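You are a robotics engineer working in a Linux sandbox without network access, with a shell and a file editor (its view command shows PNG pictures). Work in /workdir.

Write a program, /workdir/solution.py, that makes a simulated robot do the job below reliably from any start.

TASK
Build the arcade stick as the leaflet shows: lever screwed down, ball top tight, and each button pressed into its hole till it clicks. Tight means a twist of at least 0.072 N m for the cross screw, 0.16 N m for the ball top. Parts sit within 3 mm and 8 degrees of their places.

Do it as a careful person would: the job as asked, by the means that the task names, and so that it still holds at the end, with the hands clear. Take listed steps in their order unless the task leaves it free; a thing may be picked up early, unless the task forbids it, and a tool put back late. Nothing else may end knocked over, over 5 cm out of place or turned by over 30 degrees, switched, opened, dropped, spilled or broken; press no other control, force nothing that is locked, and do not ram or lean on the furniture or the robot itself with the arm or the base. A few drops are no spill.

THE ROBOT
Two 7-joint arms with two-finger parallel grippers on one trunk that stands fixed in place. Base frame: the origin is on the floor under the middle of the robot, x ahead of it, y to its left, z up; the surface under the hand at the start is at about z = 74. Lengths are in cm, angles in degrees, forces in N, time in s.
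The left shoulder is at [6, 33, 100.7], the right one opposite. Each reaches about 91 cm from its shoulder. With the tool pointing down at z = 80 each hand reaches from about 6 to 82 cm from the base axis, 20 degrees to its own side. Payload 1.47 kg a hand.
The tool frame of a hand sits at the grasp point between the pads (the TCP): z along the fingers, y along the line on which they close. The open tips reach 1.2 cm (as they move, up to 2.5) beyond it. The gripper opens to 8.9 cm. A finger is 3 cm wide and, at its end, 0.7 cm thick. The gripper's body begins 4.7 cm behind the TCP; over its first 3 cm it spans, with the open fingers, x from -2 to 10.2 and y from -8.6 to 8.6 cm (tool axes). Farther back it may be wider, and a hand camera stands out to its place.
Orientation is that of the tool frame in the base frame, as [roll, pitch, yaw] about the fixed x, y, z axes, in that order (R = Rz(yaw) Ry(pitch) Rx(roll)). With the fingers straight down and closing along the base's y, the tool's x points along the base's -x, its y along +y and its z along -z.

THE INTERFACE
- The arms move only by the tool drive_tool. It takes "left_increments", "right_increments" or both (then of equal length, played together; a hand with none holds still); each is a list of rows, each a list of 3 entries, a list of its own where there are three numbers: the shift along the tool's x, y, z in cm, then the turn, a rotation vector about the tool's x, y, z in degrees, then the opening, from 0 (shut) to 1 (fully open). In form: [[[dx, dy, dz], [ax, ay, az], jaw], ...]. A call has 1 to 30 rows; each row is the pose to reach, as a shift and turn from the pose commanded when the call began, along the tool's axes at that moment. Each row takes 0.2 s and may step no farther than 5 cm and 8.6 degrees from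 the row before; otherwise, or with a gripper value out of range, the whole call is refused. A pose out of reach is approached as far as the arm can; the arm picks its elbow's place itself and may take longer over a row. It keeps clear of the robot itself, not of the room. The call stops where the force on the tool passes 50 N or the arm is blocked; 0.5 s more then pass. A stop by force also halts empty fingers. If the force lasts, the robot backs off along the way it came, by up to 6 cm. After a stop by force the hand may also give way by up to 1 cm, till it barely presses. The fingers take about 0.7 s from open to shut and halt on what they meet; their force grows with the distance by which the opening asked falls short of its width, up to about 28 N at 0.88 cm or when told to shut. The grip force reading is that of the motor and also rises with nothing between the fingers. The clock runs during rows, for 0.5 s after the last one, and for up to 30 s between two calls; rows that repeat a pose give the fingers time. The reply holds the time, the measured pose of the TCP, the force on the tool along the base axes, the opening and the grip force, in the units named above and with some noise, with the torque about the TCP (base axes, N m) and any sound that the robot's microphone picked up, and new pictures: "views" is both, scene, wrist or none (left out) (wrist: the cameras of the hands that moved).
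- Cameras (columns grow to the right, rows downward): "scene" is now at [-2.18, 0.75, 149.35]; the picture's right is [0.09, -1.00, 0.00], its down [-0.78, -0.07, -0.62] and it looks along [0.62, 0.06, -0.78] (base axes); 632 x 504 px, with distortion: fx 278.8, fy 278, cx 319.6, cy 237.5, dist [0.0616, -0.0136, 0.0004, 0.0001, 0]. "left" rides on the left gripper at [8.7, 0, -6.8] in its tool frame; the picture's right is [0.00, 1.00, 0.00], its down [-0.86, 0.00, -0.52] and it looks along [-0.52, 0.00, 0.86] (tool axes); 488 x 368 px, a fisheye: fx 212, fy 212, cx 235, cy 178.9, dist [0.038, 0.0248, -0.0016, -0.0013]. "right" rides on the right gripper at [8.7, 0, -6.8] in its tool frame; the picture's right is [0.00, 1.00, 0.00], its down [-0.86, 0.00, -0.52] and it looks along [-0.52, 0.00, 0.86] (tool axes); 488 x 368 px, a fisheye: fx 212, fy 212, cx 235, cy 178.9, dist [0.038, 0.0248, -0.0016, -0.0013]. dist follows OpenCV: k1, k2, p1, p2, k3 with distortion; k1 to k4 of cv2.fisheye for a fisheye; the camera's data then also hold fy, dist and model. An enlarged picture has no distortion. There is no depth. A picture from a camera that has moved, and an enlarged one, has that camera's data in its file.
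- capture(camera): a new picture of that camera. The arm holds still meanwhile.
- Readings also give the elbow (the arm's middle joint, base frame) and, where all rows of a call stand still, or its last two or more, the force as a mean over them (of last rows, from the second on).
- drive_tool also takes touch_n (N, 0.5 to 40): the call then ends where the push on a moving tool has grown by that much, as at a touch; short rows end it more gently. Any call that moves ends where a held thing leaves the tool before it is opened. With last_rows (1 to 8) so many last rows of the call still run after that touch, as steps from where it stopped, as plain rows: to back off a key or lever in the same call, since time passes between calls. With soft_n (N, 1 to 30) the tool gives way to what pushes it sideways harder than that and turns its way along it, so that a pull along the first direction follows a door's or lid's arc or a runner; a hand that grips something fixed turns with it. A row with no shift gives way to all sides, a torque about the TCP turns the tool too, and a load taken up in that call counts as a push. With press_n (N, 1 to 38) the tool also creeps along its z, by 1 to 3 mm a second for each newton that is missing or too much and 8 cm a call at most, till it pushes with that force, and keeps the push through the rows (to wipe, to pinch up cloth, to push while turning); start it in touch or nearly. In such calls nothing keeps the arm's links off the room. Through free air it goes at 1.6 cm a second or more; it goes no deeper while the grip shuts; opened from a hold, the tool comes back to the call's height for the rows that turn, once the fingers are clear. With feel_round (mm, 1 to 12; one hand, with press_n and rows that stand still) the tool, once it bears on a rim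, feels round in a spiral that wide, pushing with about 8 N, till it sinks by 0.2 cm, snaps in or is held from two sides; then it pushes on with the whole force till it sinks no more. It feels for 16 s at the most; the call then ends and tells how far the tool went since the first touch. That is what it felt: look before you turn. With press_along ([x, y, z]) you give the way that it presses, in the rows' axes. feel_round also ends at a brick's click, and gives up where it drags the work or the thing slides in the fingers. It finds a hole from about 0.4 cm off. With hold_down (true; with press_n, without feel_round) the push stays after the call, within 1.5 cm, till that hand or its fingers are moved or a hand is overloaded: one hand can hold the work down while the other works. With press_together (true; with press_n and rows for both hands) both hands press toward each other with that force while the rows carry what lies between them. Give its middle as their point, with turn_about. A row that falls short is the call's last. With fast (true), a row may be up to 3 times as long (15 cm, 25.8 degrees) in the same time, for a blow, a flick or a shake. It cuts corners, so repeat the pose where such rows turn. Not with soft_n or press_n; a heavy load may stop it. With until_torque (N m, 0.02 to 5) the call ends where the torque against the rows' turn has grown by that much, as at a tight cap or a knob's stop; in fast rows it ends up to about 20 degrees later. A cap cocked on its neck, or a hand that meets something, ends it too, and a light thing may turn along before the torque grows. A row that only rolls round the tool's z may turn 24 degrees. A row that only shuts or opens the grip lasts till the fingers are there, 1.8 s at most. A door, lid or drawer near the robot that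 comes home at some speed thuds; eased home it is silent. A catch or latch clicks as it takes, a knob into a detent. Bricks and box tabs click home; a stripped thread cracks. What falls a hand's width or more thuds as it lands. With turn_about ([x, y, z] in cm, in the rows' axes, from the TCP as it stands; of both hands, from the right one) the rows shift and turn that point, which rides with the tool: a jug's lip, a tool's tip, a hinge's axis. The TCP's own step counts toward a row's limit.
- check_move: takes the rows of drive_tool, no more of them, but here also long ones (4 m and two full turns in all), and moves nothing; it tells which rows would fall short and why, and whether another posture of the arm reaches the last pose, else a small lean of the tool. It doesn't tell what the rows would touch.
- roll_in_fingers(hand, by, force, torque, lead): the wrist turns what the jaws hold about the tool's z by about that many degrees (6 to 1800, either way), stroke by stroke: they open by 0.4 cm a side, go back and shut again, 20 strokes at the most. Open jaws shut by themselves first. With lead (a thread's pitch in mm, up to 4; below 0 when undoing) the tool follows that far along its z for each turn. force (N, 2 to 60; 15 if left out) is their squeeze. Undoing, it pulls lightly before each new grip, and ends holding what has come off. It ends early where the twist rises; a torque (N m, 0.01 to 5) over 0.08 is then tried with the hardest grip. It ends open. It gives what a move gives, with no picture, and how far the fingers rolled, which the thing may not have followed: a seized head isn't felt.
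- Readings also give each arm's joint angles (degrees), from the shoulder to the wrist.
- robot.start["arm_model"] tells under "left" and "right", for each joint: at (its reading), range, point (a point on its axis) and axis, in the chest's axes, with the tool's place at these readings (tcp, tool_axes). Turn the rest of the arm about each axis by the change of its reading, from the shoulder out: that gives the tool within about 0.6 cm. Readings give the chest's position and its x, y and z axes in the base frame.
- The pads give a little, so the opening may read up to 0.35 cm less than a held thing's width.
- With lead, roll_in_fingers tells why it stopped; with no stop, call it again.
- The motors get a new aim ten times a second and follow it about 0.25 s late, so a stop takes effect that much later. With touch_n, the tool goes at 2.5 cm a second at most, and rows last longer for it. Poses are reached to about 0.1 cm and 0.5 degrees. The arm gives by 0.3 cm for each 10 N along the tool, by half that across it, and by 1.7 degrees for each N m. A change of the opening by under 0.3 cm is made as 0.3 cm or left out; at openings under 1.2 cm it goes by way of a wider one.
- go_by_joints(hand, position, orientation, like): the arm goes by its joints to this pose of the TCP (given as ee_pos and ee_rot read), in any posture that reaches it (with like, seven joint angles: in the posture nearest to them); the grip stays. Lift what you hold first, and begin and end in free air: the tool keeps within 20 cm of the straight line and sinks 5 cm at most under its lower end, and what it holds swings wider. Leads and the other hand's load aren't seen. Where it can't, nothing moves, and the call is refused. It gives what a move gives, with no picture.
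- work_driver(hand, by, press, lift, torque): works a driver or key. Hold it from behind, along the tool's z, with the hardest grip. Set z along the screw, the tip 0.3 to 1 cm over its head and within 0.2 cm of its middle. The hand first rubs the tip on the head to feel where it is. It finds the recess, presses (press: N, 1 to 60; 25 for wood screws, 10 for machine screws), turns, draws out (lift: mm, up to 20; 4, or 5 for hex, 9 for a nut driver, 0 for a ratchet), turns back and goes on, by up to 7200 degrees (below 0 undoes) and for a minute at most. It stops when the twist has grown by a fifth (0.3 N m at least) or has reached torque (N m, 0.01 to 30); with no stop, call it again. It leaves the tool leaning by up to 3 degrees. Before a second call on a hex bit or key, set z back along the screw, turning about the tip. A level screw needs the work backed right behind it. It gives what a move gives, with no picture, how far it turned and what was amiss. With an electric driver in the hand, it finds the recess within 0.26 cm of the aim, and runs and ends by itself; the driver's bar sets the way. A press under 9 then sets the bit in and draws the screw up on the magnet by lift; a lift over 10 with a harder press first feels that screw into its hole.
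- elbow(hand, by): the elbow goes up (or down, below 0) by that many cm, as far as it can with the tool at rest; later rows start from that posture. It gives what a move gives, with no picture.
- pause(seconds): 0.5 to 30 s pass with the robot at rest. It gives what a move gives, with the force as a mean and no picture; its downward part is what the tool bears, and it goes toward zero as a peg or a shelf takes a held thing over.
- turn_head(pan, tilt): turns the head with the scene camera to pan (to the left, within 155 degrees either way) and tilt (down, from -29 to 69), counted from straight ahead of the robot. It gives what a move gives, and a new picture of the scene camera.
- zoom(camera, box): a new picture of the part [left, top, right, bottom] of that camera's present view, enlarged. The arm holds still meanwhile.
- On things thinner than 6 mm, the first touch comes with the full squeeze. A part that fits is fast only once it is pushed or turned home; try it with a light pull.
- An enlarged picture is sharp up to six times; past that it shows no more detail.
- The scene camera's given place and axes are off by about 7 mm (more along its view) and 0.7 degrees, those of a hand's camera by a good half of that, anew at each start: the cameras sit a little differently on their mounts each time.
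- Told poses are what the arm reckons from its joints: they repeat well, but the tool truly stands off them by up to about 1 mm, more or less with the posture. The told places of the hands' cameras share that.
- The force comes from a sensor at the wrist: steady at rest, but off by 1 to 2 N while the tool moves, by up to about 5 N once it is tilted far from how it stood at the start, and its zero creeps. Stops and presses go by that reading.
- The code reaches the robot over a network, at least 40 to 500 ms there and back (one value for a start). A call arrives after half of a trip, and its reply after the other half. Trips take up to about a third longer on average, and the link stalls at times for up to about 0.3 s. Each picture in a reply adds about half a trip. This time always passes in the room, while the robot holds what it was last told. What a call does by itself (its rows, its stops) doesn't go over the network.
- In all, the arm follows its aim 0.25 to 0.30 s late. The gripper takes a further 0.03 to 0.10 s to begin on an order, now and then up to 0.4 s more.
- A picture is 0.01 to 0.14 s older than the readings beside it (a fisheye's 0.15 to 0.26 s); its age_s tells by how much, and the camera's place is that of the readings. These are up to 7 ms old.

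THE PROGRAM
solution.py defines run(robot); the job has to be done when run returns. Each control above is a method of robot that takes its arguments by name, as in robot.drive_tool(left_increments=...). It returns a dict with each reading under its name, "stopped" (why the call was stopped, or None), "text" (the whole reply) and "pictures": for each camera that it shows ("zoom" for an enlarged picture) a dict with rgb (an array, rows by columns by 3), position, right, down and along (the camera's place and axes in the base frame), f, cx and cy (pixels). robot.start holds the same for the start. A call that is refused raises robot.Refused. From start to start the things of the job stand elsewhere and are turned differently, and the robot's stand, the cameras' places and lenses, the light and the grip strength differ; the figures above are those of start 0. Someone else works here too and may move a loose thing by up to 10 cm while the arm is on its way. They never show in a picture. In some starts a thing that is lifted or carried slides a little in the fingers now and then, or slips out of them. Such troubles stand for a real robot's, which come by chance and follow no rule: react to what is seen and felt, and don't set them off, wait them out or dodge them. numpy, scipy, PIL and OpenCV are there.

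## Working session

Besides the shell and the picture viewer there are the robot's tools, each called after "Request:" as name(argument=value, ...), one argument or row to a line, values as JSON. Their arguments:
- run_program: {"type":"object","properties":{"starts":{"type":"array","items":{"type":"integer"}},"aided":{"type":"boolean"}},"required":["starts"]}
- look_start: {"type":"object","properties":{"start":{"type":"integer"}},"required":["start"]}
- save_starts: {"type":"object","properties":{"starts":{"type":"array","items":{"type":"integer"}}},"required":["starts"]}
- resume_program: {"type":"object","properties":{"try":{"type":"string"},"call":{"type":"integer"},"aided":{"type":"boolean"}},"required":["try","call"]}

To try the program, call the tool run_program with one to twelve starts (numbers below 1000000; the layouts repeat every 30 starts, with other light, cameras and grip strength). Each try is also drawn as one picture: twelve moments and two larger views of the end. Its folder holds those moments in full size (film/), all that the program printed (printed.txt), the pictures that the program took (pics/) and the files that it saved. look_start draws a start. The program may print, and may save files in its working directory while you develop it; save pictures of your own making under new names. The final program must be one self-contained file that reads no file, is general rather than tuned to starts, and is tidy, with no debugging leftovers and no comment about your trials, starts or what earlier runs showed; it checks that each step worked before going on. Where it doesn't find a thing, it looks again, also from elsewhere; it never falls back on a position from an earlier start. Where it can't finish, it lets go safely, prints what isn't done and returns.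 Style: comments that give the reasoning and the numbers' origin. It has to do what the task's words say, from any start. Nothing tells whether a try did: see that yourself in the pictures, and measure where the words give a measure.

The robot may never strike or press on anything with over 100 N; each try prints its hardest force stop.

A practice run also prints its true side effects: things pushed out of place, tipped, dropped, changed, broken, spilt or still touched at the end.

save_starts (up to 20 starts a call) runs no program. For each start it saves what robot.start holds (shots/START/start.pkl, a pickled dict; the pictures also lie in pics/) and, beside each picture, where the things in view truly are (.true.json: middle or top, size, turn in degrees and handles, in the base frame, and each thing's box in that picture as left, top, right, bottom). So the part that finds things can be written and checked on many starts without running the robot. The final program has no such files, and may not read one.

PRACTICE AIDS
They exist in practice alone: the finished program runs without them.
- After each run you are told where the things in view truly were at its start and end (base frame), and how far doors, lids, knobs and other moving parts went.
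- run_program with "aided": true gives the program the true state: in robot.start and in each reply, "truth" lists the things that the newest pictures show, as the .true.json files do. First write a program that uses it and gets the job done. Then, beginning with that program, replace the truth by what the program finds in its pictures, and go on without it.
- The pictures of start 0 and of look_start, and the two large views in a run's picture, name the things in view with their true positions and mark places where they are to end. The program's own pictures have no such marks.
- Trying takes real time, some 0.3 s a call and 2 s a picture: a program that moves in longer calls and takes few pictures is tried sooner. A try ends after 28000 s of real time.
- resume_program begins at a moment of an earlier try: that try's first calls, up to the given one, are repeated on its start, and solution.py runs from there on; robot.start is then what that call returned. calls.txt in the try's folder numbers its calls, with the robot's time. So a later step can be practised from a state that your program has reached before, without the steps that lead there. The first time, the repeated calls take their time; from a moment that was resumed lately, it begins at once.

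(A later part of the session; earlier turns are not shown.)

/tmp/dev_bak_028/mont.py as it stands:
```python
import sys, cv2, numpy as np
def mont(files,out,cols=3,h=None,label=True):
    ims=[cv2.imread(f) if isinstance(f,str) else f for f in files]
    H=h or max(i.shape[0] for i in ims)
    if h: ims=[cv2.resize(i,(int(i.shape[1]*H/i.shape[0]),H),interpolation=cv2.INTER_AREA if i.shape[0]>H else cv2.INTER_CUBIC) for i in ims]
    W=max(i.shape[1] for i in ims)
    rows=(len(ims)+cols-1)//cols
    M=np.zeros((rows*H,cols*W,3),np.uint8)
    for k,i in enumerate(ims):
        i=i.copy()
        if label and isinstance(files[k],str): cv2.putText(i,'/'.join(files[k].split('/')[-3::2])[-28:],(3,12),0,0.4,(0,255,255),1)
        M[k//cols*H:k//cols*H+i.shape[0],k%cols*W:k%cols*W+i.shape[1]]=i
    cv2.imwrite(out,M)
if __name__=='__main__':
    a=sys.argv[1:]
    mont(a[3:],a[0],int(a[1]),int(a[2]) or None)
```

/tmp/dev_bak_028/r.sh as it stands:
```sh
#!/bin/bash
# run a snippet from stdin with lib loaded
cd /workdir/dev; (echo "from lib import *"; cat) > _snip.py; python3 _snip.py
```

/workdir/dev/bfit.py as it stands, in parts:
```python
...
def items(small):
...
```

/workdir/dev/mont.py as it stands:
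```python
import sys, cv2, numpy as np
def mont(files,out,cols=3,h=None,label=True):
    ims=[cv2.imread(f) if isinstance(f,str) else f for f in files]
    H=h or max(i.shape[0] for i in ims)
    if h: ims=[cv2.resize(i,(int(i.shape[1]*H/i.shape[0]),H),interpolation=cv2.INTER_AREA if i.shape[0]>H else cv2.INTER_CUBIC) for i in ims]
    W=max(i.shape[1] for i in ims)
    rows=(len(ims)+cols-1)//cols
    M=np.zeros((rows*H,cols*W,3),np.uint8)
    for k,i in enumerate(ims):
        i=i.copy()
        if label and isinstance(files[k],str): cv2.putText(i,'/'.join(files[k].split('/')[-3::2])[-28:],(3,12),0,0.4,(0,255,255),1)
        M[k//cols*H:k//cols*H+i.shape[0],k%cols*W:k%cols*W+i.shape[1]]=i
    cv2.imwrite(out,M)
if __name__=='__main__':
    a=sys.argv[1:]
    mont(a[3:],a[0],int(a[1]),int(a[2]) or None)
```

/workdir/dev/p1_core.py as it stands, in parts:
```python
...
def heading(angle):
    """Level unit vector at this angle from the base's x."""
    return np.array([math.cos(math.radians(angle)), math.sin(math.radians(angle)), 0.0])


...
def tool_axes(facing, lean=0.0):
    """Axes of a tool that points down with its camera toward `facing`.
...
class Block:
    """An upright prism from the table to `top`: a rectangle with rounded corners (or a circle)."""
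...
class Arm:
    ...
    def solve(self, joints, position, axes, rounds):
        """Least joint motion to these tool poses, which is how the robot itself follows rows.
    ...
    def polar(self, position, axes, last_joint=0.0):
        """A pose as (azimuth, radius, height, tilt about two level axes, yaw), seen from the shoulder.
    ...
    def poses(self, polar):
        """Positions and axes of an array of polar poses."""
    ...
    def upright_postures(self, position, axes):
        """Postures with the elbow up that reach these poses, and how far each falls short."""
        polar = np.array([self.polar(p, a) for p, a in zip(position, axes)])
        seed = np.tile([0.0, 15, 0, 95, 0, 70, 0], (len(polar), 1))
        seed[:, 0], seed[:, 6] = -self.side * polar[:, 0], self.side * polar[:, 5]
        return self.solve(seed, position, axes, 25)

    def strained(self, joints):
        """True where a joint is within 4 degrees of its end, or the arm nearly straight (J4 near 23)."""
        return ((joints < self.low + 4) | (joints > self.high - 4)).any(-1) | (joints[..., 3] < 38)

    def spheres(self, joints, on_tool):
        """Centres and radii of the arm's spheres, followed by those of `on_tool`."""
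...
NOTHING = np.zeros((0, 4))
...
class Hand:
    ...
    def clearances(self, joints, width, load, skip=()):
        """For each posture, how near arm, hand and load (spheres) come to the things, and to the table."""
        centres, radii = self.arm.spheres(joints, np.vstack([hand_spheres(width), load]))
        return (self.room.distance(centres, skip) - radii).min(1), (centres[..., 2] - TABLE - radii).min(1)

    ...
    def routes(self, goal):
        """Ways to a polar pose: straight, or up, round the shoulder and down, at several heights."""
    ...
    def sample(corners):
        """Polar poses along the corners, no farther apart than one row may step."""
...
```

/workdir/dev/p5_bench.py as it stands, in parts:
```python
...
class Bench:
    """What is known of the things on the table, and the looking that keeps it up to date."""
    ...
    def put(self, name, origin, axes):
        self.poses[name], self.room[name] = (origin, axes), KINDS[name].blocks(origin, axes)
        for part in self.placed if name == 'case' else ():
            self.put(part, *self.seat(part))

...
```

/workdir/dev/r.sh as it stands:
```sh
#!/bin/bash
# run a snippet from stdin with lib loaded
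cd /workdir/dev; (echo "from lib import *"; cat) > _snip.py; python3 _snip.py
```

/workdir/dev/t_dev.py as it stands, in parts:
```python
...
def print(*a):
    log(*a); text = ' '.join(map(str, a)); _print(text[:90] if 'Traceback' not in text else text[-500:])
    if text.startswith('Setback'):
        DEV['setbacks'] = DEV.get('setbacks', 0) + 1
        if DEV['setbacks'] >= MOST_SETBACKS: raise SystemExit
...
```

Request:
run_program(
  starts=[100,105,111],
  aided=true,
)

```text
start 100: the program ran to its end; ended at 1387 s after 662 calls; force stops 0; side effects: none; picture: runs/029_start100/film.png
truly, at the start (base frame, cm): arcade stick case middle [52.9, -5.6, 76.6], turned -109.0 degrees; joystick lever middle [53.6, 21.2, 77.7], turned 152.0 degrees; dust washer middle [75.9, 22.0, 76.9], turned -78.0 degrees; ball top middle [74.4, 34.7, 75.6], turned 37.0 degrees; pink push button middle [37.9, -32.7, 75.6], turned -60.0 degrees; white push button middle [48.0, -30.5, 75.6], turned 48.0 degrees; green push button middle [67.2, -35.1, 75.6], turned -30.0 degrees; blue push button middle [64.3, -26.3, 75.6], turned 92.0 degrees; red push button middle [57.1, -42.9, 75.6], turned 107.0 degrees; grey push button middle [72.8, -26.9, 75.6], turned -121.0 degrees; orange push button middle [58.9, -50.6, 75.6], turned -6.0 degrees; yellow push button middle [54.1, -27.6, 75.6], turned 17.0 degrees; electric cross screwdriver middle [51.4, 34.7, 89.9], turned -105.0 degrees; way bar (green end pushed in: it drives in; red: o middle [50.9, 34.8, 84.8], slid to 0.5 (shut -0.5, open 0.5); electric cross screwdriver shaft middle [51.4, 34.7, 79.5], turned to -0.0 degrees (shut 0.0, open 360.0); tool block middle [51.5, 34.7, 77.5], turned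 -105.0 degrees
truly, at the end (base frame, cm): arcade stick case middle [52.9, -5.6, 76.6], turned -109.0 degrees; joystick lever middle [53.6, 21.2, 77.7], turned 152.0 degrees; dust washer middle [75.9, 22.0, 76.9], turned -78.0 degrees; cross screw middle [75.7, -7.0, 74.3], turned 12.0 degrees; cross screw middle [61.8, 16.1, 74.3], turned -172.0 degrees; ball top middle [36.1, 6.0, 75.7], turned 101.0 degrees; pink push button middle [37.8, -32.6, 75.6], turned -60.0 degrees; white push button middle [47.9, -36.2, 75.6], turned 170.0 degrees; green push button middle [67.2, -35.1, 75.6], turned -30.0 degrees; blue push button middle [35.7, 17.6, 75.6], turned -120.0 degrees; red push button middle [57.1, -42.9, 75.6], turned 107.0 degrees; grey push button middle [60.3, -17.3, 75.3], turned -72.0 degrees; orange push button middle [58.9, -50.6, 75.6], turned -6.0 degrees; yellow push button middle [54.1, -27.6, 75.6], turned 17.0 degrees; arcade stick leaflet middle [93.1, 9.4, 87.3], turned -91.0 degrees; screw holder middle [76.2, 20.7, 75.6], turned -78.0 degrees
truly, parts that move: way bar (green end pushed in: it drives in; red: o slides from -5 (shut) to 5 (open) mm: 5 at the start, 5 to 5 on the way, 5 at the end; electric cross screwdriver shaft turns from 0 (shut) to 360 (open) degrees: -0 at the start, -0 to -0 on the way, -0 at the end
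Setback: the right hand cannot get out of the way.
Setback: the grey has slipped out of the fingers.
Setback: neither hand can get at the grey.
Setback: neither hand can get at the grey.
Setback: neither hand can get at the grey.
Setback: neither hand can get at the grey.

start 105: the program ran to its end; ended at 1441 s after 706 calls; force stops 0; side effects: stick blue is still touched; picture: runs/029_start105/film.png
truly, at the start (base frame, cm): arcade stick case middle [69.2, -3.9, 76.6], turned 91.0 degrees; joystick lever middle [48.3, 10.8, 77.7], turned 94.0 degrees; dust washer middle [74.8, 26.7, 76.9], turned -94.0 degrees; ball top middle [74.8, 38.1, 75.6], turned 139.0 degrees; pink push button middle [45.5, -0.8, 75.6], turned -108.0 degrees; white push button middle [64.2, -30.5, 75.6], turned -67.0 degrees; green push button middle [73.9, -41.7, 75.6], turned 17.0 degrees; blue push button middle [49.9, -12.5, 75.6], turned 145.0 degrees; red push button middle [45.5, -46.0, 75.6], turned 65.0 degrees; grey push button middle [37.7, -21.7, 75.6], turned -153.0 degrees; orange push button middle [55.0, 2.3, 75.6], turned -115.0 degrees; yellow push button middle [39.5, -27.4, 75.6], turned -38.0 degrees; electric cross screwdriver middle [54.2, 31.5, 89.9], turned -108.0 degrees; way bar (green end pushed in: it drives in; red: o middle [53.8, 31.7, 84.8], slid to 0.5 (shut -0.5, open 0.5); electric cross screwdriver shaft middle [54.3, 31.5, 79.5], turned to -0.0 degrees (shut 0.0, open 360.0); tool block middle [54.3, 31.5, 77.5], turned -108.0 degrees
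truly, at the end (base frame, cm): arcade stick case middle [69.2, -3.9, 76.6], turned 91.0 degrees; joystick lever middle [48.3, 10.8, 77.7], turned 94.0 degrees; dust washer middle [74.8, 26.7, 76.9], turned -94.0 degrees; cross screw middle [56.7, 14.4, 74.4], turned -152.0 degrees; cross screw middle [60.5, 20.3, 74.3], turned 104.0 degrees; ball top middle [54.0, -36.1, 75.7], turned -30.0 degrees; pink push button middle [45.5, -0.8, 75.6], turned -108.0 degrees; white push button middle [64.2, -30.5, 75.6], turned -67.0 degrees; green push button middle [73.9, -41.7, 75.6], turned 17.0 degrees; blue push button middle [36.0, -9.0, 79.6], turned 72.0 degrees; red push button middle [45.5, -46.0, 75.6], turned 65.0 degrees; grey push button middle [37.7, -21.7, 75.6], turned -153.0 degrees; orange push button middle [55.0, 2.3, 75.6], turned -115.0 degrees; yellow push button middle [39.5, -27.4, 75.6], turned -38.0 degrees; way bar (green end pushed in: it drives in; red: o middle [53.8, 31.7, 84.8], slid to 0.5 (shut -0.5, open 0.5); electric cross screwdriver shaft middle [54.3, 31.5, 79.5], turned to -0.0 degrees (shut 0.0, open 360.0)
truly, parts that move: way bar (green end pushed in: it drives in; red: o slides from -5 (shut) to 5 (open) mm: 5 at the start, 5 to 5 on the way, 5 at the end; electric cross screwdriver shaft turns from 0 (shut) to 360 (open) degrees: -0 at the start, -0 to -0 on the way, -0 at the end
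Setback: the left hand cannot get out of the way.
Setback: the ball is nowhere to be seen.
Setback: the blue cannot be carried to its place.
Setback: the blue cannot be carried to its place.
Setback: the blue cannot be carried to its place.
Setback: the blue cannot be carried to its place.

start 111: the program ran to its end; ended at 1376 s after 559 calls; force stops 0; side effects: stick blue is still touched; picture: runs/029_start111/film.png
truly, at the start (base frame, cm): arcade stick case middle [61.3, -1.7, 76.6], turned -88.0 degrees; joystick lever middle [82.1, 38.5, 77.7], turned -122.0 degrees; dust washer middle [70.1, 24.2, 76.9], turned -78.0 degrees; ball top middle [65.5, 34.7, 75.6], turned 81.0 degrees; pink push button middle [65.9, -22.5, 75.6], turned -178.0 degrees; white push button middle [45.1, -35.9, 75.6], turned 41.0 degrees; green push button middle [63.0, -35.2, 75.6], turned 26.0 degrees; blue push button middle [75.0, -9.2, 75.6], turned -71.0 degrees; red push button middle [52.0, -29.4, 75.6], turned -135.0 degrees; grey push button middle [73.3, -20.1, 75.6], turned -45.0 degrees; orange push button middle [46.0, -10.3, 75.6], turned -150.0 degrees; yellow push button middle [75.9, -1.4, 75.6], turned 5.0 degrees; electric cross screwdriver middle [56.3, 30.0, 89.9], turned -57.0 degrees; way bar (green end pushed in: it drives in; red: o middle [56.0, 29.8, 84.8], slid to 0.5 (shut -0.5, open 0.5); electric cross screwdriver shaft middle [56.4, 30.1, 79.5], turned to -0.0 degrees (shut 0.0, open 360.0); tool block middle [56.4, 30.1, 77.5], turned -57.0 degrees
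truly, at the end (base frame, cm): arcade stick case middle [61.3, -1.7, 76.6], turned -88.0 degrees; dust washer middle [70.1, 24.2, 76.9], turned -78.0 degrees; ball top middle [36.1, 6.1, 75.7], turned -123.0 degrees; pink push button middle [65.9, -22.5, 75.6], turned -178.0 degrees; white push button middle [45.1, -35.9, 75.6], turned 41.0 degrees; green push button middle [63.0, -35.2, 75.6], turned 26.0 degrees; blue push button middle [36.2, -6.0, 79.6], turned 97.0 degrees; red push button middle [52.0, -29.4, 75.6], turned -135.0 degrees; grey push button middle [73.3, -20.1, 75.6], turned -45.0 degrees; orange push button middle [46.0, -10.3, 75.6], turned -150.0 degrees; yellow push button middle [75.9, -1.4, 75.6], turned 5.0 degrees; way bar (green end pushed in: it drives in; red: o middle [56.0, 29.8, 84.8], slid to 0.5 (shut -0.5, open 0.5); electric cross screwdriver shaft middle [56.4, 30.1, 79.5], turned to -0.0 degrees (shut 0.0, open 360.0); tool block middle [56.4, 30.1, 77.5], turned -57.0 degrees; electric cross screwdriver middle [56.3, 30.0, 89.9], turned -57.0 degrees
truly, parts that move: way bar (green end pushed in: it drives in; red: o slides from -5 (shut) to 5 (open) mm: 5 at the start, 5 to 5 on the way, 5 at the end; electric cross screwdriver shaft turns from 0 (shut) to 360 (open) degrees: -0 at the start, -0 to -0 on the way, -0 at the end
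Setback: the blue cannot be carried to its place.
Setback: the blue cannot be carried to its place.
Setback: the blue cannot be carried to its place.
Setback: the blue cannot be carried to its place.
Setback: the blue cannot be carried to its place.
Setback: the blue cannot be carried to its place.
```

```bash
cd /workdir/runs; sed -n '/STEP t_fetch ball/,$p' 029_start100/log.txt | cut -c1-165 | grep -v "sight . ball" | head -90
```

```text
[104 204s] STEP t_fetch ball (real 161)
[115 233s]  circle True err [-0.   -0.03  0.07] tilt 159.0/157 109
[121 244s]  grip ball l lean -5 reach 68 w 3.43 at [74.41 34.91 77.6 ]
[125 257s]   lower touch off [0.02 0.05 0.31] F [-0.6  0.5 -0.6]
[127 260s]  set down [34.32  5.57 80.38]
[137 284s]  circle True err [-0.06 -0.03 -0.01] tilt 87.0/84 15
[146 313s]  grip ball r lean 45 reach 50 w 3.43 at [37.36  6.53 77.06]
[149 324s]   lower touch off [-0.07  0.01  0.39] F [-0.8  0.5  1. ]
[151 327s]  set down [36.84  7.03 81.21]
[151 327s]  REST FAILED right [ 50.5  55.9   0.9  60.3   2.1 105.8   3.3] [36.84  7.03 81.21]
[151 327s]  circle None err [ 0.   -0.1  -0.04] tilt 0.0/0 0
[151 327s] Setback: the right hand cannot get out of the way.
[192 388s]  sight l driver #16 q 0.75 err [-0.15  0.04  0.05] tilt 0.0/0 tip [-0.25  0.04  0.05] yaw 0.8
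[199 412s]  inspect red [ 56.94 -42.96  74.  ] True #17 q 0.88 err [-0.04  0.08  0.04] tilt 0.0/0
[207 432s]  inspect ball [35.82  6.17 75.66] True #18 q 0.92 err [-0.03  0.12  0.03] tilt 0.0/0
[213 446s]  inspect first screw [62.07 16.14 74.35] True #20 q 0.40 err [0.   0.03 0.04] tilt 80.0/80
[221 466s]  inspect second screw [75.81 -6.86 74.35] True #22 q 0.48 err [ 0.01 -0.05  0.03] tilt 80.0/80
[221 466s]  survey []
[233 496s]  circle True err [-0.06  0.05 -0.03] tilt 0.0/0 0
[240 512s]  grip ball r lean 0 reach 49 w 3.4 at [35.99  6.14 77.28]
[243 515s]  held ball #27 q 0.97 hold [-0.06 -0.    1.59] z [ 0.  0. -1.] err [-0.02 -0.04 -0.05] tilt 0.0/0
[245 520s]   lower touch off [ 0.05 -0.02  0.31] F [0.2 0.1 0.4]
[247 524s]  set down [36.07  6.   81.83]
[249 524s] RESULT ball {'name': 'ball top', 'centre': [36.1, 6.0, 75.7], 'size': [3.5, 3.4, 3.4], 'yaw': 101.0, 'tilt': 0, 'foot_top_z': [74.0, 77.4]}
[249 524s] STEP t_lay blue 85 (real 420)
[252 532s]  sight r blue #29 q 0.88 err [-0.14 -0.05 -0.02] tilt 0.0/0
[255 537s]  grip blue r lean 45 reach 57 w 3.33 at [ 62.82 -26.45  77.96]
[259 552s]   lower touch off [-0.05  0.08  0.39] F [-0.2 -0.8  0.4]
[261 555s]  set down [34.08 19.34 81.24]
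[270 578s]  inspect blue [34.8  18.71 75.71] True #30 q 0.81 err [-0.01  0.06  0.05] tilt 85.0/85
[270 578s] LAID {'name': 'blue push button', 'centre': [35.7, 17.6, 75.6], 'size': [3.3, 3.3, 3.1], 'yaw': -120.0, 'tilt': 85, 'foot_top_z': [73.3, 77.8]}
[270 578s] STEP t_lay white 180 (real 469)
[274 591s]  sight r white #31 q 0.97 err [-0.15 -0.02 -0.03] tilt 0.0/0
[277 596s]  grip white r lean 45 reach 41 w 2.67 at [ 46.57 -30.66  77.96]
[280 605s]   lower touch off [ 0.03 -0.03  0.53] F [-0.8  0.6  1.1]
[282 608s]  set down [ 50.26 -36.23  81.02]
[288 618s]  inspect white [ 49.39 -36.1   75.41] True #32 q 0.85 err [-0.05  0.02  0.12] tilt 85.0/85
[292 632s]  sight r white #33 q 0.66 err [-0.19  0.04  0.12] tilt 85.0/85
[294 635s]   lower touch off [0.03 0.03 0.26] F [ 0.  -1.3  0.7]
[295 637s]  grip white r lean 55 reach 41 w 2.71 at [ 47.35 -35.84  76.89]
[296 639s]  REST FAILED right [  77.7  -38.3  -97.2  159.2 -165.1   38.1  127.6] [ 47.3  -35.79  80.84]
[298 648s]   lower touch off [-0.01 -0.02  0.13] F [-0.7  1.   0.9]
[300 650s]  set down [ 49.34 -35.35  80.9 ]
[306 661s]  inspect white [ 48.   -36.    75.25] True #34 q 0.89 err [-0.06  0.03  0.1 ] tilt 180.0/180
[306 661s] FLIP True
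[306 661s] LAID {'name': 'white push button', 'centre': [47.9, -36.2, 75.6], 'size': [2.7, 2.7, 3.1], 'yaw': 170.0, 'tilt': 180, 'foot_top_z': [74.0, 77.1]}
[306 661s] STEP t_lay grey 85 (real 548)
[309 672s]  sight r grey #35 q 0.85 err [-0.09  0.02 -0.06] tilt 0.0/0
[312 677s]  grip grey r lean 50 reach 66 w 2.71 at [ 71.24 -27.09  77.84]
[314 682s] !! drive_tool stopped in row 11 (right hand): the held thing left the tool; the commanded pose is now the measured one None
[314 682s]  set down [ 69.25 -26.28  81.4 ]
[314 682s] Setback: the grey has slipped out of the fingers.
[349 732s]  sight l driver #36 q 0.67 err [-0.14  0.02  0.04] tilt 0.0/0 tip [-0.24  0.02  0.04] yaw 0.6
[356 753s]  inspect grey [75.54 -7.44 74.88] False #37 q 0.23 err [16.45  9.39 -0.03] tilt 85.0/85
[362 764s]  inspect grey [ 60.6  -16.17  74.88] True #38 q 0.69 err [-0.08 -0.04  0.11] tilt 85.0/85
[368 777s]  inspect red [ 57.15 -42.78  74.  ] True #39 q 0.89 err [-0.04  0.1   0.04] tilt 0.0/0
[376 796s]  inspect ball [35.99  6.03 75.66] True #40 q 0.88 err [-0.01  0.07  0.03] tilt 0.0/0
[382 811s]  inspect first screw [61.7  16.37 74.35] True #42 q 0.41 err [-0.03  0.02  0.06] tilt 80.0/80
[390 830s]  inspect second screw [75.6  -6.91 74.35] True #44 q 0.47 err [ 0.03 -0.05  0.01] tilt 80.0/80
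[390 830s]  survey ['grey err [-0.09 -0.08  0.16] tilt 85.0/85']
[390 830s] Setback: neither hand can get at the grey.
[431 892s]  sight l driver #45 q 0.75 err [-0.15  0.05  0.04] tilt 0.0/0 tip [-0.25  0.05  0.04] yaw 0.8
[438 919s]  inspect grey [ 67.75 -38.    74.88] False #46 q 0.08 err [  6.99 -20.39  -0.  ] tilt 85.0/85
[444 931s]  inspect grey [75.6  -6.71 74.88] False #47 q 0.14 err [14.38 10.38 -0.03] tilt 85.0/85
[450 942s]  inspect grey [ 54.75 -30.75  74.88] False #48 q 0.17 err [ -5.31 -12.71  -0.01] tilt 85.0/85
[456 955s]  inspect grey [ 60.33 -16.61  74.88] True #49 q 0.60 err [-0.07 -0.01  0.1 ] tilt 85.0/85
[462 970s]  inspect red [ 57.08 -42.91  74.  ] True #50 q 0.90 err [-0.04  0.1   0.02] tilt 0.0/0
[469 987s]  inspect blue [35.75 17.12 74.88] True #51 q 0.79 err [-0.    0.06  0.09] tilt 85.0/85
[475 1000s]  inspect ball [35.88  5.97 75.66] True #52 q 0.96 err [0.   0.08 0.03] tilt 0.0/0
[481 1015s]  inspect first screw [62.05 16.14 74.35] True #54 q 0.43 err [-0.02  0.04  0.1 ] tilt 80.0/80
[490 1035s]  inspect second screw [75.73 -6.86 74.35] True #56 q 0.38 err [ 0.01 -0.07  0.02] tilt 80.0/80
[490 1035s]  survey ['grey err [-0.09 -0.06  0.19] tilt 85.0/85', 'blue err [-0.01  0.05  0.09] tilt 85.0/85']
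[490 1035s] Setback: neither hand can get at the grey.
[524 1087s]  sight l driver #57 q 0.67 err [-0.16  0.03  0.04] tilt 0.0/0 tip [-0.26  0.03  0.04] yaw 0.6
[531 1108s]  inspect grey [75.62 -7.44 74.88] False #58 q 0.20 err [16.6   9.81 -0.04] tilt 85.0/85
[537 1119s]  inspect grey [ 54.5  -30.2   74.88] False #59 q 0.15 err [ -5.14 -12.52  -0.  ] tilt 85.0/85
[543 1133s]  inspect grey [ 60.51 -16.27  74.88] True #60 q 0.74 err [-0.08 -0.02  0.11] tilt 85.0/85
[549 1147s]  inspect red [ 57.19 -42.78  74.  ] True #61 q 0.88 err [-0.05  0.09  0.04] tilt 0.0/0
[556 1164s]  inspect ball [36.09  6.06 75.66] True #62 q 0.94 err [-0.01  0.1   0.04] tilt 0.0/0
[562 1179s]  inspect first screw [61.7  16.38 74.35] True #64 q 0.45 err [-0.03  0.06  0.11] tilt 80.0/80
[570 1198s]  inspect second screw [75.56 -6.89 74.35] True #66 q 0.45 err [ 0.01 -0.06 -0.03] tilt 80.0/80
[570 1198s]  survey ['grey err [-0.09 -0.08  0.18] tilt 85.0/85']
[570 1198s] Setback: neither hand can get at the grey.
[610 1258s]  sight l driver #67 q 0.69 err [-0.14  0.03  0.04] tilt 0.0/0 tip [-0.24  0.03  0.04] yaw 0.7
[617 1282s]  inspect grey [75.67 -6.74 74.88] False #68 q 0.20 err [16.6   9.53 -0.02] tilt 85.0/85
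[623 1293s]  inspect grey [ 54.75 -30.5   74.88] False #69 q 0.15 err [ -5.14 -12.74  -0.01] tilt 85.0/85
[629 1306s]  inspect grey [ 67.75 -38.25  74.88] False #70 q 0.14 err [  7.81 -20.11  -0.01] tilt 85.0/85
[635 1321s]  inspect grey [ 60.3  -16.53  74.88] True #71 q 0.73 err [-0.09 -0.    0.09] tilt 85.0/85
[641 1336s]  inspect red [ 56.93 -43.04  74.  ] True #72 q 0.88 err [-0.04  0.09  0.05] tilt 0.0/0
[648 1354s]  inspect ball [35.86  5.98 75.66] True #73 q 0.94 err [-0.01  0.07  0.01] tilt 0.0/0
```

```bash
cd /workdir/runs; for s in 105 111; do echo == $s; sed -n '/STEP t_fetch ball/,$p' 029_start$s/log.txt | cut -c1-165 | grep -v "sight . ball\|inspect \(first\|second\|red\)\|sight l driver" | head -42; done; ls 029*/rest*
```

```text
== 105
[106 212s] STEP t_fetch ball (real 160)
[115 230s]  circle True err [ 0.11 -0.19  0.06] tilt 123.0/118 64
[121 242s]  grip ball l lean 0 reach 69 w 3.45 at [74.81 37.93 77.5 ]
[125 256s]   lower touch off [-0.01 -0.05  0.27] F [-0.2  0.1  0.9]
[127 260s]  set down [35.25 -8.13 81.11]
[127 260s]  REST FAILED left [ 62.9  16.9  -5.7 149.1   6.6 -23.8  -0.2] [35.25 -8.13 81.11]
[127 260s]  circle None err [-0.1   0.1  -0.04] tilt 85.0/84 -51
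[127 260s] Setback: the left hand cannot get out of the way.
[128 262s]  REST FAILED left [ 68.5   8.9  -9.9 149.6  12.9 -16.4  -5.5] [35.19 -8.2  85.12]
[131 262s]  REST FAILED left [ 68.5   8.9  -9.9 149.6  12.9 -16.4  -5.5] [35.19 -8.2  85.12]
[131 262s]  REST FAILED left [ 68.5   8.9  -9.9 149.6  12.9 -16.4  -5.5] [35.19 -8.2  85.12]
[175 349s]  inspect ball [36.11 -9.18 75.66] False #14 q 0.29 err [-0.06  0.13 -0.02] tilt 0.0/84
[181 362s]  inspect ball [35.99 -9.06 75.63] False #15 q 0.35 err [-0.06  0.15 -0.05] tilt 0.0/84
[226 446s]  inspect ball [36.13 -9.17 75.66] False #20 q 0.25 err [-0.02  0.07  0.01] tilt 0.0/84
[232 459s]  inspect ball [ 45.6  -46.19  75.66] False #21 q 0.21 err [  9.6  -36.64  -0.08] tilt 0.0/84
[239 475s]  inspect ball [36.75 -7.81 74.88] False #22 q 0.45 err [-0.06  0.03  0.01] tilt 0.0/84
[245 488s]  inspect ball [35.99 -9.06 75.63] False #23 q 0.29 err [-0.06  0.13 -0.05] tilt 0.0/84
[245 488s]  survey ['ball MISSING']
[245 488s] Setback: the ball is nowhere to be seen.
[293 577s]  inspect ball [36.12 -9.15 75.66] False #26 q 0.29 err [-0.07  0.09  0.  ] tilt 0.0/84
[299 590s]  inspect ball [36.75 -7.86 74.88] False #27 q 0.27 err [-0.07  0.06  0.01] tilt 0.0/84
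[305 603s]  inspect ball [35.99 -9.06 75.63] False #28 q 0.33 err [ 0.    0.13 -0.03] tilt 0.0/84
[357 703s]  inspect ball [36.12 -9.15 75.66] False #33 q 0.29 err [-0.05  0.02  0.  ] tilt 0.0/84
[363 716s]  inspect ball [36.75 -7.86 74.88] True #34 q 0.90 err [-0.04  0.16 -0.03] tilt 0.0/84
[363 716s]  survey []
[372 734s]  circle True err [-0.06  0.14 -0.  ] tilt 87.0/84 -54
[381 763s]  grip ball l lean -20 reach 52 w 3.45 at [36.42 -9.56 77.46]
[384 774s]   lower touch off [ 0.01 -0.03  0.29] F [-0.1  0.6  1.5]
[386 777s]  set down [35.72 -7.28 80.38]
[398 809s]  circle True err [-0.09  0.08 -0.12] tilt 0.0/0 0
[404 821s]  grip ball r lean 0 reach 38 w 3.45 at [35.89 -9.04 77.18]
[407 824s]  held ball #43 q 0.91 hold [ 0.01 -0.05  1.47] z [ 0.01 -0.   -1.  ] err [-0.01  0.04 -0.01] tilt 0.0/0
[409 832s]   lower touch off [0.01 0.01 0.29] F [-0.4  0.5 -0.1]
[411 836s]  set down [ 53.94 -36.17  81.64]
[413 838s] RESULT ball {'name': 'ball top', 'centre': [54.0, -36.1, 75.7], 'size': [3.5, 3.4, 3.4], 'yaw': -30.0, 'tilt': 0, 'foot_top_z': [74.0, 77.4]}
[413 838s] STEP t_lay blue 85 (real 674)
[418 855s]  sight l blue #45 q 0.93 err [ 0.21 -0.04 -0.01] tilt 0.0/0
[421 861s]  grip blue l lean -15 reach 63 w 3.31 at [ 49.66 -12.69  78.43]
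[422 863s]  set down [ 49.68 -12.67  82.53]
[422 863s] Setback: the blue cannot be carried to its place.
[425 874s]   lower touch off [0.05 0.05 0.3 ] F [-0.1 -0.1  0.5]
[427 877s]  set down [36.31 -9.35 82.41]
== 111
[104 243s] STEP t_fetch ball (real 178)
[107 252s]  circle True err [-0.09 -0.08  0.02] tilt 120.0/118 104
[113 266s]  grip ball l lean 20 reach 59 w 3.45 at [65.31 35.27 77.4 ]
[116 280s]   lower touch off [ 0.09 -0.03  0.35] F [ 0.3 -0.3 -0.8]
[118 283s]  set down [36.46  5.65 81.53]
[127 307s]  circle True err [ 0.03 -0.06 -0.04] tilt 87.0/84 144
[135 333s]  grip ball r lean -20 reach 49 w 3.45 at [35.69  6.35 77.43]
[138 346s]   lower touch off [0.09 0.04 0.3 ] F [ 0.6 -0.7  0.3]
[140 349s]  set down [34.47  5.33 80.36]
[152 384s]  circle True err [-0.02  0.04 -0.02] tilt 0.0/0 0
[159 403s]  grip ball r lean 0 reach 49 w 3.45 at [36.27  5.99 77.2 ]
[162 407s]  held ball #18 q 0.84 hold [-0.04  0.06  1.48] z [ 0.  0. -1.] err [ 0.03 -0.11  0.  ] tilt 0.0/0
[164 413s]   lower touch off [0.07 0.07 0.39] F [-0.4 -0.8  0.2]
[166 417s]  set down [36.01  6.1  81.71]
[168 418s] RESULT ball {'name': 'ball top', 'centre': [36.1, 6.1, 75.7], 'size': [3.5, 3.4, 3.4], 'yaw': -123.0, 'tilt': 0, 'foot_top_z': [74.0, 77.4]}
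[168 418s] STEP t_lay blue 85 (real 302)
[172 431s]  sight r blue #20 q 0.91 err [ 0.01  0.09 -0.03] tilt 0.0/0
[175 437s]  grip blue r lean -15 reach 73 w 3.33 at [74.76 -9.55 78.42]
[176 439s]  set down [74.8  -9.58 82.42]
[176 439s] Setback: the blue cannot be carried to its place.
[179 452s]   lower touch off [ 0.11 -0.09  0.25] F [-0.4 -0.5  0.1]
[181 456s]  set down [ 42.51 -20.91  82.36]
[235 578s]  inspect ball [36.01  6.25 75.66] True #23 q 0.92 err [-0.08  0.13 -0.01] tilt 0.0/0
[247 611s]  survey []
[251 627s]  sight l blue #28 q 0.91 err [0.01 0.1  0.  ] tilt 0.0/0
[254 634s]  grip blue l lean -15 reach 65 w 3.33 at [ 41.75 -21.19  78.52]
[255 636s]  set down [ 41.69 -21.13  82.49]
[255 636s] Setback: the blue cannot be carried to its place.
[258 648s]   lower touch off [-0.03 -0.04  0.34] F [ 0.8 -0.8 -0.7]
[260 651s]  set down [36.23 -6.35 82.56]
[308 757s]  inspect ball [36.    6.27 75.66] True #31 q 0.94 err [-0.1   0.13 -0.01] tilt 0.0/0
[320 791s]  survey []
[323 801s]  sight l blue #36 q 0.92 err [-0.01  0.11 -0.03] tilt 0.0/0
[326 807s]  grip blue l lean -15 reach 49 w 3.33 at [35.71 -6.33 78.45]
[327 810s]  set down [35.66 -6.35 82.46]
[327 810s] Setback: the blue cannot be carried to its place.
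[330 821s]   lower touch off [0.08 0.06 0.32] F [ 0.7 -0.5 -0.5]
[332 825s]  set down [36.38 -6.22 82.5 ]
[387 950s]  inspect ball [35.99  6.19 75.66] True #39 q 0.94 err [-0.09  0.13 -0.03] tilt 0.0/0
[399 983s]  survey []
[403 999s]  sight l blue #44 q 0.94 err [-0.02  0.1  -0.01] tilt 0.0/0
[406 1005s]  grip blue l lean -15 reach 49 w 3.33 at [35.81 -6.22 78.42]
029_start100/rest151.pkl
029_start100/rest296.pkl
029_start105/rest127.pkl
029_start105/rest128.pkl
029_start105/rest131.pkl
```

```bash
cd /workdir/dev; cat > fake.py <<'E'
from lib import *
class FakeRobot:
    Refused=KeyError
    def __init__(s,run):
        st=pickle.load(open(sorted(glob.glob(f'/workdir/runs/{run}*/s[0-9]*.pkl'))[0],'rb'))
        s.start=pickle.load(open(sorted(glob.glob('/workdir/shots/*/start.pkl'))[0],'rb')); s.start.update(st['start'])
def bench_at(run,step):
    st=pickle.load(open(glob.glob(f'/workdir/runs/{run}*/s{step:02d}.pkl')[0],'rb')); b=Bench(FakeRobot(run))
    b.placed=st['placed']
    for n,p in st['poses'].items(): b.put(n,*p)
    b.room['leaflet']=blocks(st['room']['leaflet']); return b
def blocks(ds):
    out=[]
    for d in ds: x=Block.__new__(Block); x.__dict__.update(d); out.append(x)
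    return out
def setpose(h,p,A,j=None):
    h.position,h.axes=p,A; h.joints=h.arm.upright_postures(p[None],A[None])[0][0] if j is None else j
def why(h,position,axes):
    posture=h.arm.upright_postures(position[None],axes[None])[0][0]; goal=h.arm.polar(position,axes,posture[6])
    print('from',h.arm.polar(h.position,h.axes,h.joints[6]),'to',goal,posture)
    for corners in h.routes(goal):
        path=h.sample(corners); P,A=h.arm.poses(path[None]); j=h.joints[None]; msg='ok'
        width,load=(h.width,h.held.spheres()) if h.held else (h.opening,NOTHING); low=(99,)
        for k in range(len(path)):
            j,short=h.arm.solve(j,P[:,k],A[:,k],2)
            if short[0]>=.3 or not ((j>h.arm.low+1)&(j<h.arm.high-1)).all(): msg=f'IK at {k} short {short[0]:.2f} {j[0].round()}'; break
            low=min(low,(round(float(np.minimum(*h.clearances(j,width,load))[0]),1),k))
        else:
            if h.arm.strained(j)[0]: msg=f'strained {j[0].round()}'
        print('  ',len(path),corners[2,1:3].round(),msg,low)
E
./r.sh <<'E' | cut -c1-150
from fake import *
for run,f in (('029_start100','rest151'),('029_start105','rest127'),('029_start100','rest296')):
    name,j,p,A,w,op,room=pickle.load(open(f'/workdir/runs/{run}/{f}.pkl','rb'))
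    b=Bench(FakeRobot(run)); h=getattr(b,name)
    for k,v in room.items(): b.room[k]=blocks(v)
    setpose(h,p,A,j); h.width,h.opening=w,op
    position=h.arm.shoulder+26*heading(32*h.arm.side); position[2]=108
    print(f,w,op,h.clearances(j,op,NOTHING),h.arm.low,h.arm.high); why(h,position,tool_axes(32*h.arm.side))
E
cd /workdir/runs/029_start105; ls m*inspect_ball* | head -12; python3 /workdir/dev/mont.py /tmp/a.jpg 4 300 $(ls m*inspect_ball* | head -8)
```

```text
rest151 4.36 4.33 (array([1.361]), array([3.989])) [-175. -116. -175.   -3. -175.  -95. -175.] [175. 118. 175. 181. 175. 178. 175.]
from [52.389 50.532 81.21   3.877 41.925 -4.619] to [-32.  26. 108.   0.  -0.   0.] [-32.004 -42.748   0.009 134.16    0.006  88.589   0.007]
   23 [41. 92.] ok (1.4, 0)
   32 [ 51. 104.] IK at 5 short 0.98 [ 50.  53.   2.  34.   2. 134.   5.] (4.5, 0)
   33 [ 48. 104.] IK at 5 short 0.98 [ 50.  53.   2.  34.   2. 134.   5.] (4.5, 0)
   37 [ 36. 104.] IK at 5 short 0.98 [ 50.  53.   2.  34.   2. 134.   5.] (4.5, 0)
   35 [ 51. 110.] IK at 5 short 0.73 [ 50.  54.   2.  33.   2. 135.   5.] (4.4, 0)
   36 [ 48. 110.] IK at 5 short 0.73 [ 50.  54.   2.  33.   2. 135.   5.] (4.4, 0)
   40 [ 36. 110.] IK at 5 short 0.73 [ 50.  54.   2.  33.   2. 135.   5.] (4.4, 0)
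rest127 4.36 4.3500000000000005 (array([1.297]), array([4.453])) [-175. -116. -175.   -3. -175.  -95. -175.] [175. 118. 175. 181. 175. 178. 175.]
from [-54.572  50.476  81.11    2.384 -37.926   3.341] to [ 32.  26. 108.   0.  -0.   0.] [-31.994 -42.762  -0.001 134.192   0.001  88.567   0.011]
   23 [41. 92.] IK at 3 short 0.43 [ 83.   2. -36. 153.  29.  -8. -20.] (2.1, 0)
   31 [ 50. 104.] IK at 2 short 1.02 [100.  -0. -38. 148.  38.  -9. -29.] (4.4, 0)
   32 [ 48. 104.] IK at 2 short 1.02 [100.  -0. -38. 148.  38.  -9. -29.] (4.4, 0)
   36 [ 36. 104.] IK at 2 short 1.02 [100.  -0. -38. 148.  38.  -9. -29.] (4.4, 0)
   34 [ 50. 110.] IK at 2 short 0.94 [ 98.   0. -36. 148.  37.  -9. -28.] (4.3, 0)
   35 [ 48. 110.] IK at 2 short 0.94 [ 98.   0. -36. 148.  37.  -9. -28.] (4.3, 0)
   39 [ 36. 110.] IK at 2 short 0.94 [ 98.   0. -36. 148.  37.  -9. -28.] (4.3, 0)
rest296 2.71 0 (array([4.054]), array([4.31])) [-175. -116. -175.   -3. -175.  -95. -175.] [175. 118. 175. 181. 175. 178. 175.]
from [ -3.865  41.394  80.84   -0.076 -55.      0.061] to [-32.  26. 108.   0.  -0.   0.] [-32.004 -42.748   0.009 134.16    0.006  88.589   0.007]
   15 [35. 92.] IK at 4 short 1.03 [ -6. -25. -27. 166. -86.  -2.  66.] (6.1, 0)
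   22 [ 41. 104.] IK at 6 short 1.32 [ 10. -40. -27. 162. -71.   3.  53.] (7.3, 0)
   24 [ 36. 104.] IK at 6 short 1.32 [ 10. -40. -27. 162. -71.   3.  53.] (7.3, 0)
   25 [ 41. 110.] IK at 6 short 0.83 [  7. -39. -25. 161. -74.   1.  56.] (7.3, 0)
   27 [ 36. 110.] IK at 6 short 0.83 [  7. -39. -25. 161. -74.   1.  56.] (7.3, 0)
m003_inspect_ball.jpg
m014_inspect_ball.jpg
m015_inspect_ball.jpg
m020_inspect_ball.jpg
m021_inspect_ball.jpg
m022_inspect_ball.jpg
m023_inspect_ball.jpg
m026_inspect_ball.jpg
m027_inspect_ball.jpg
m028_inspect_ball.jpg
m033_inspect_ball.jpg
m034_inspect_ball.jpg
```

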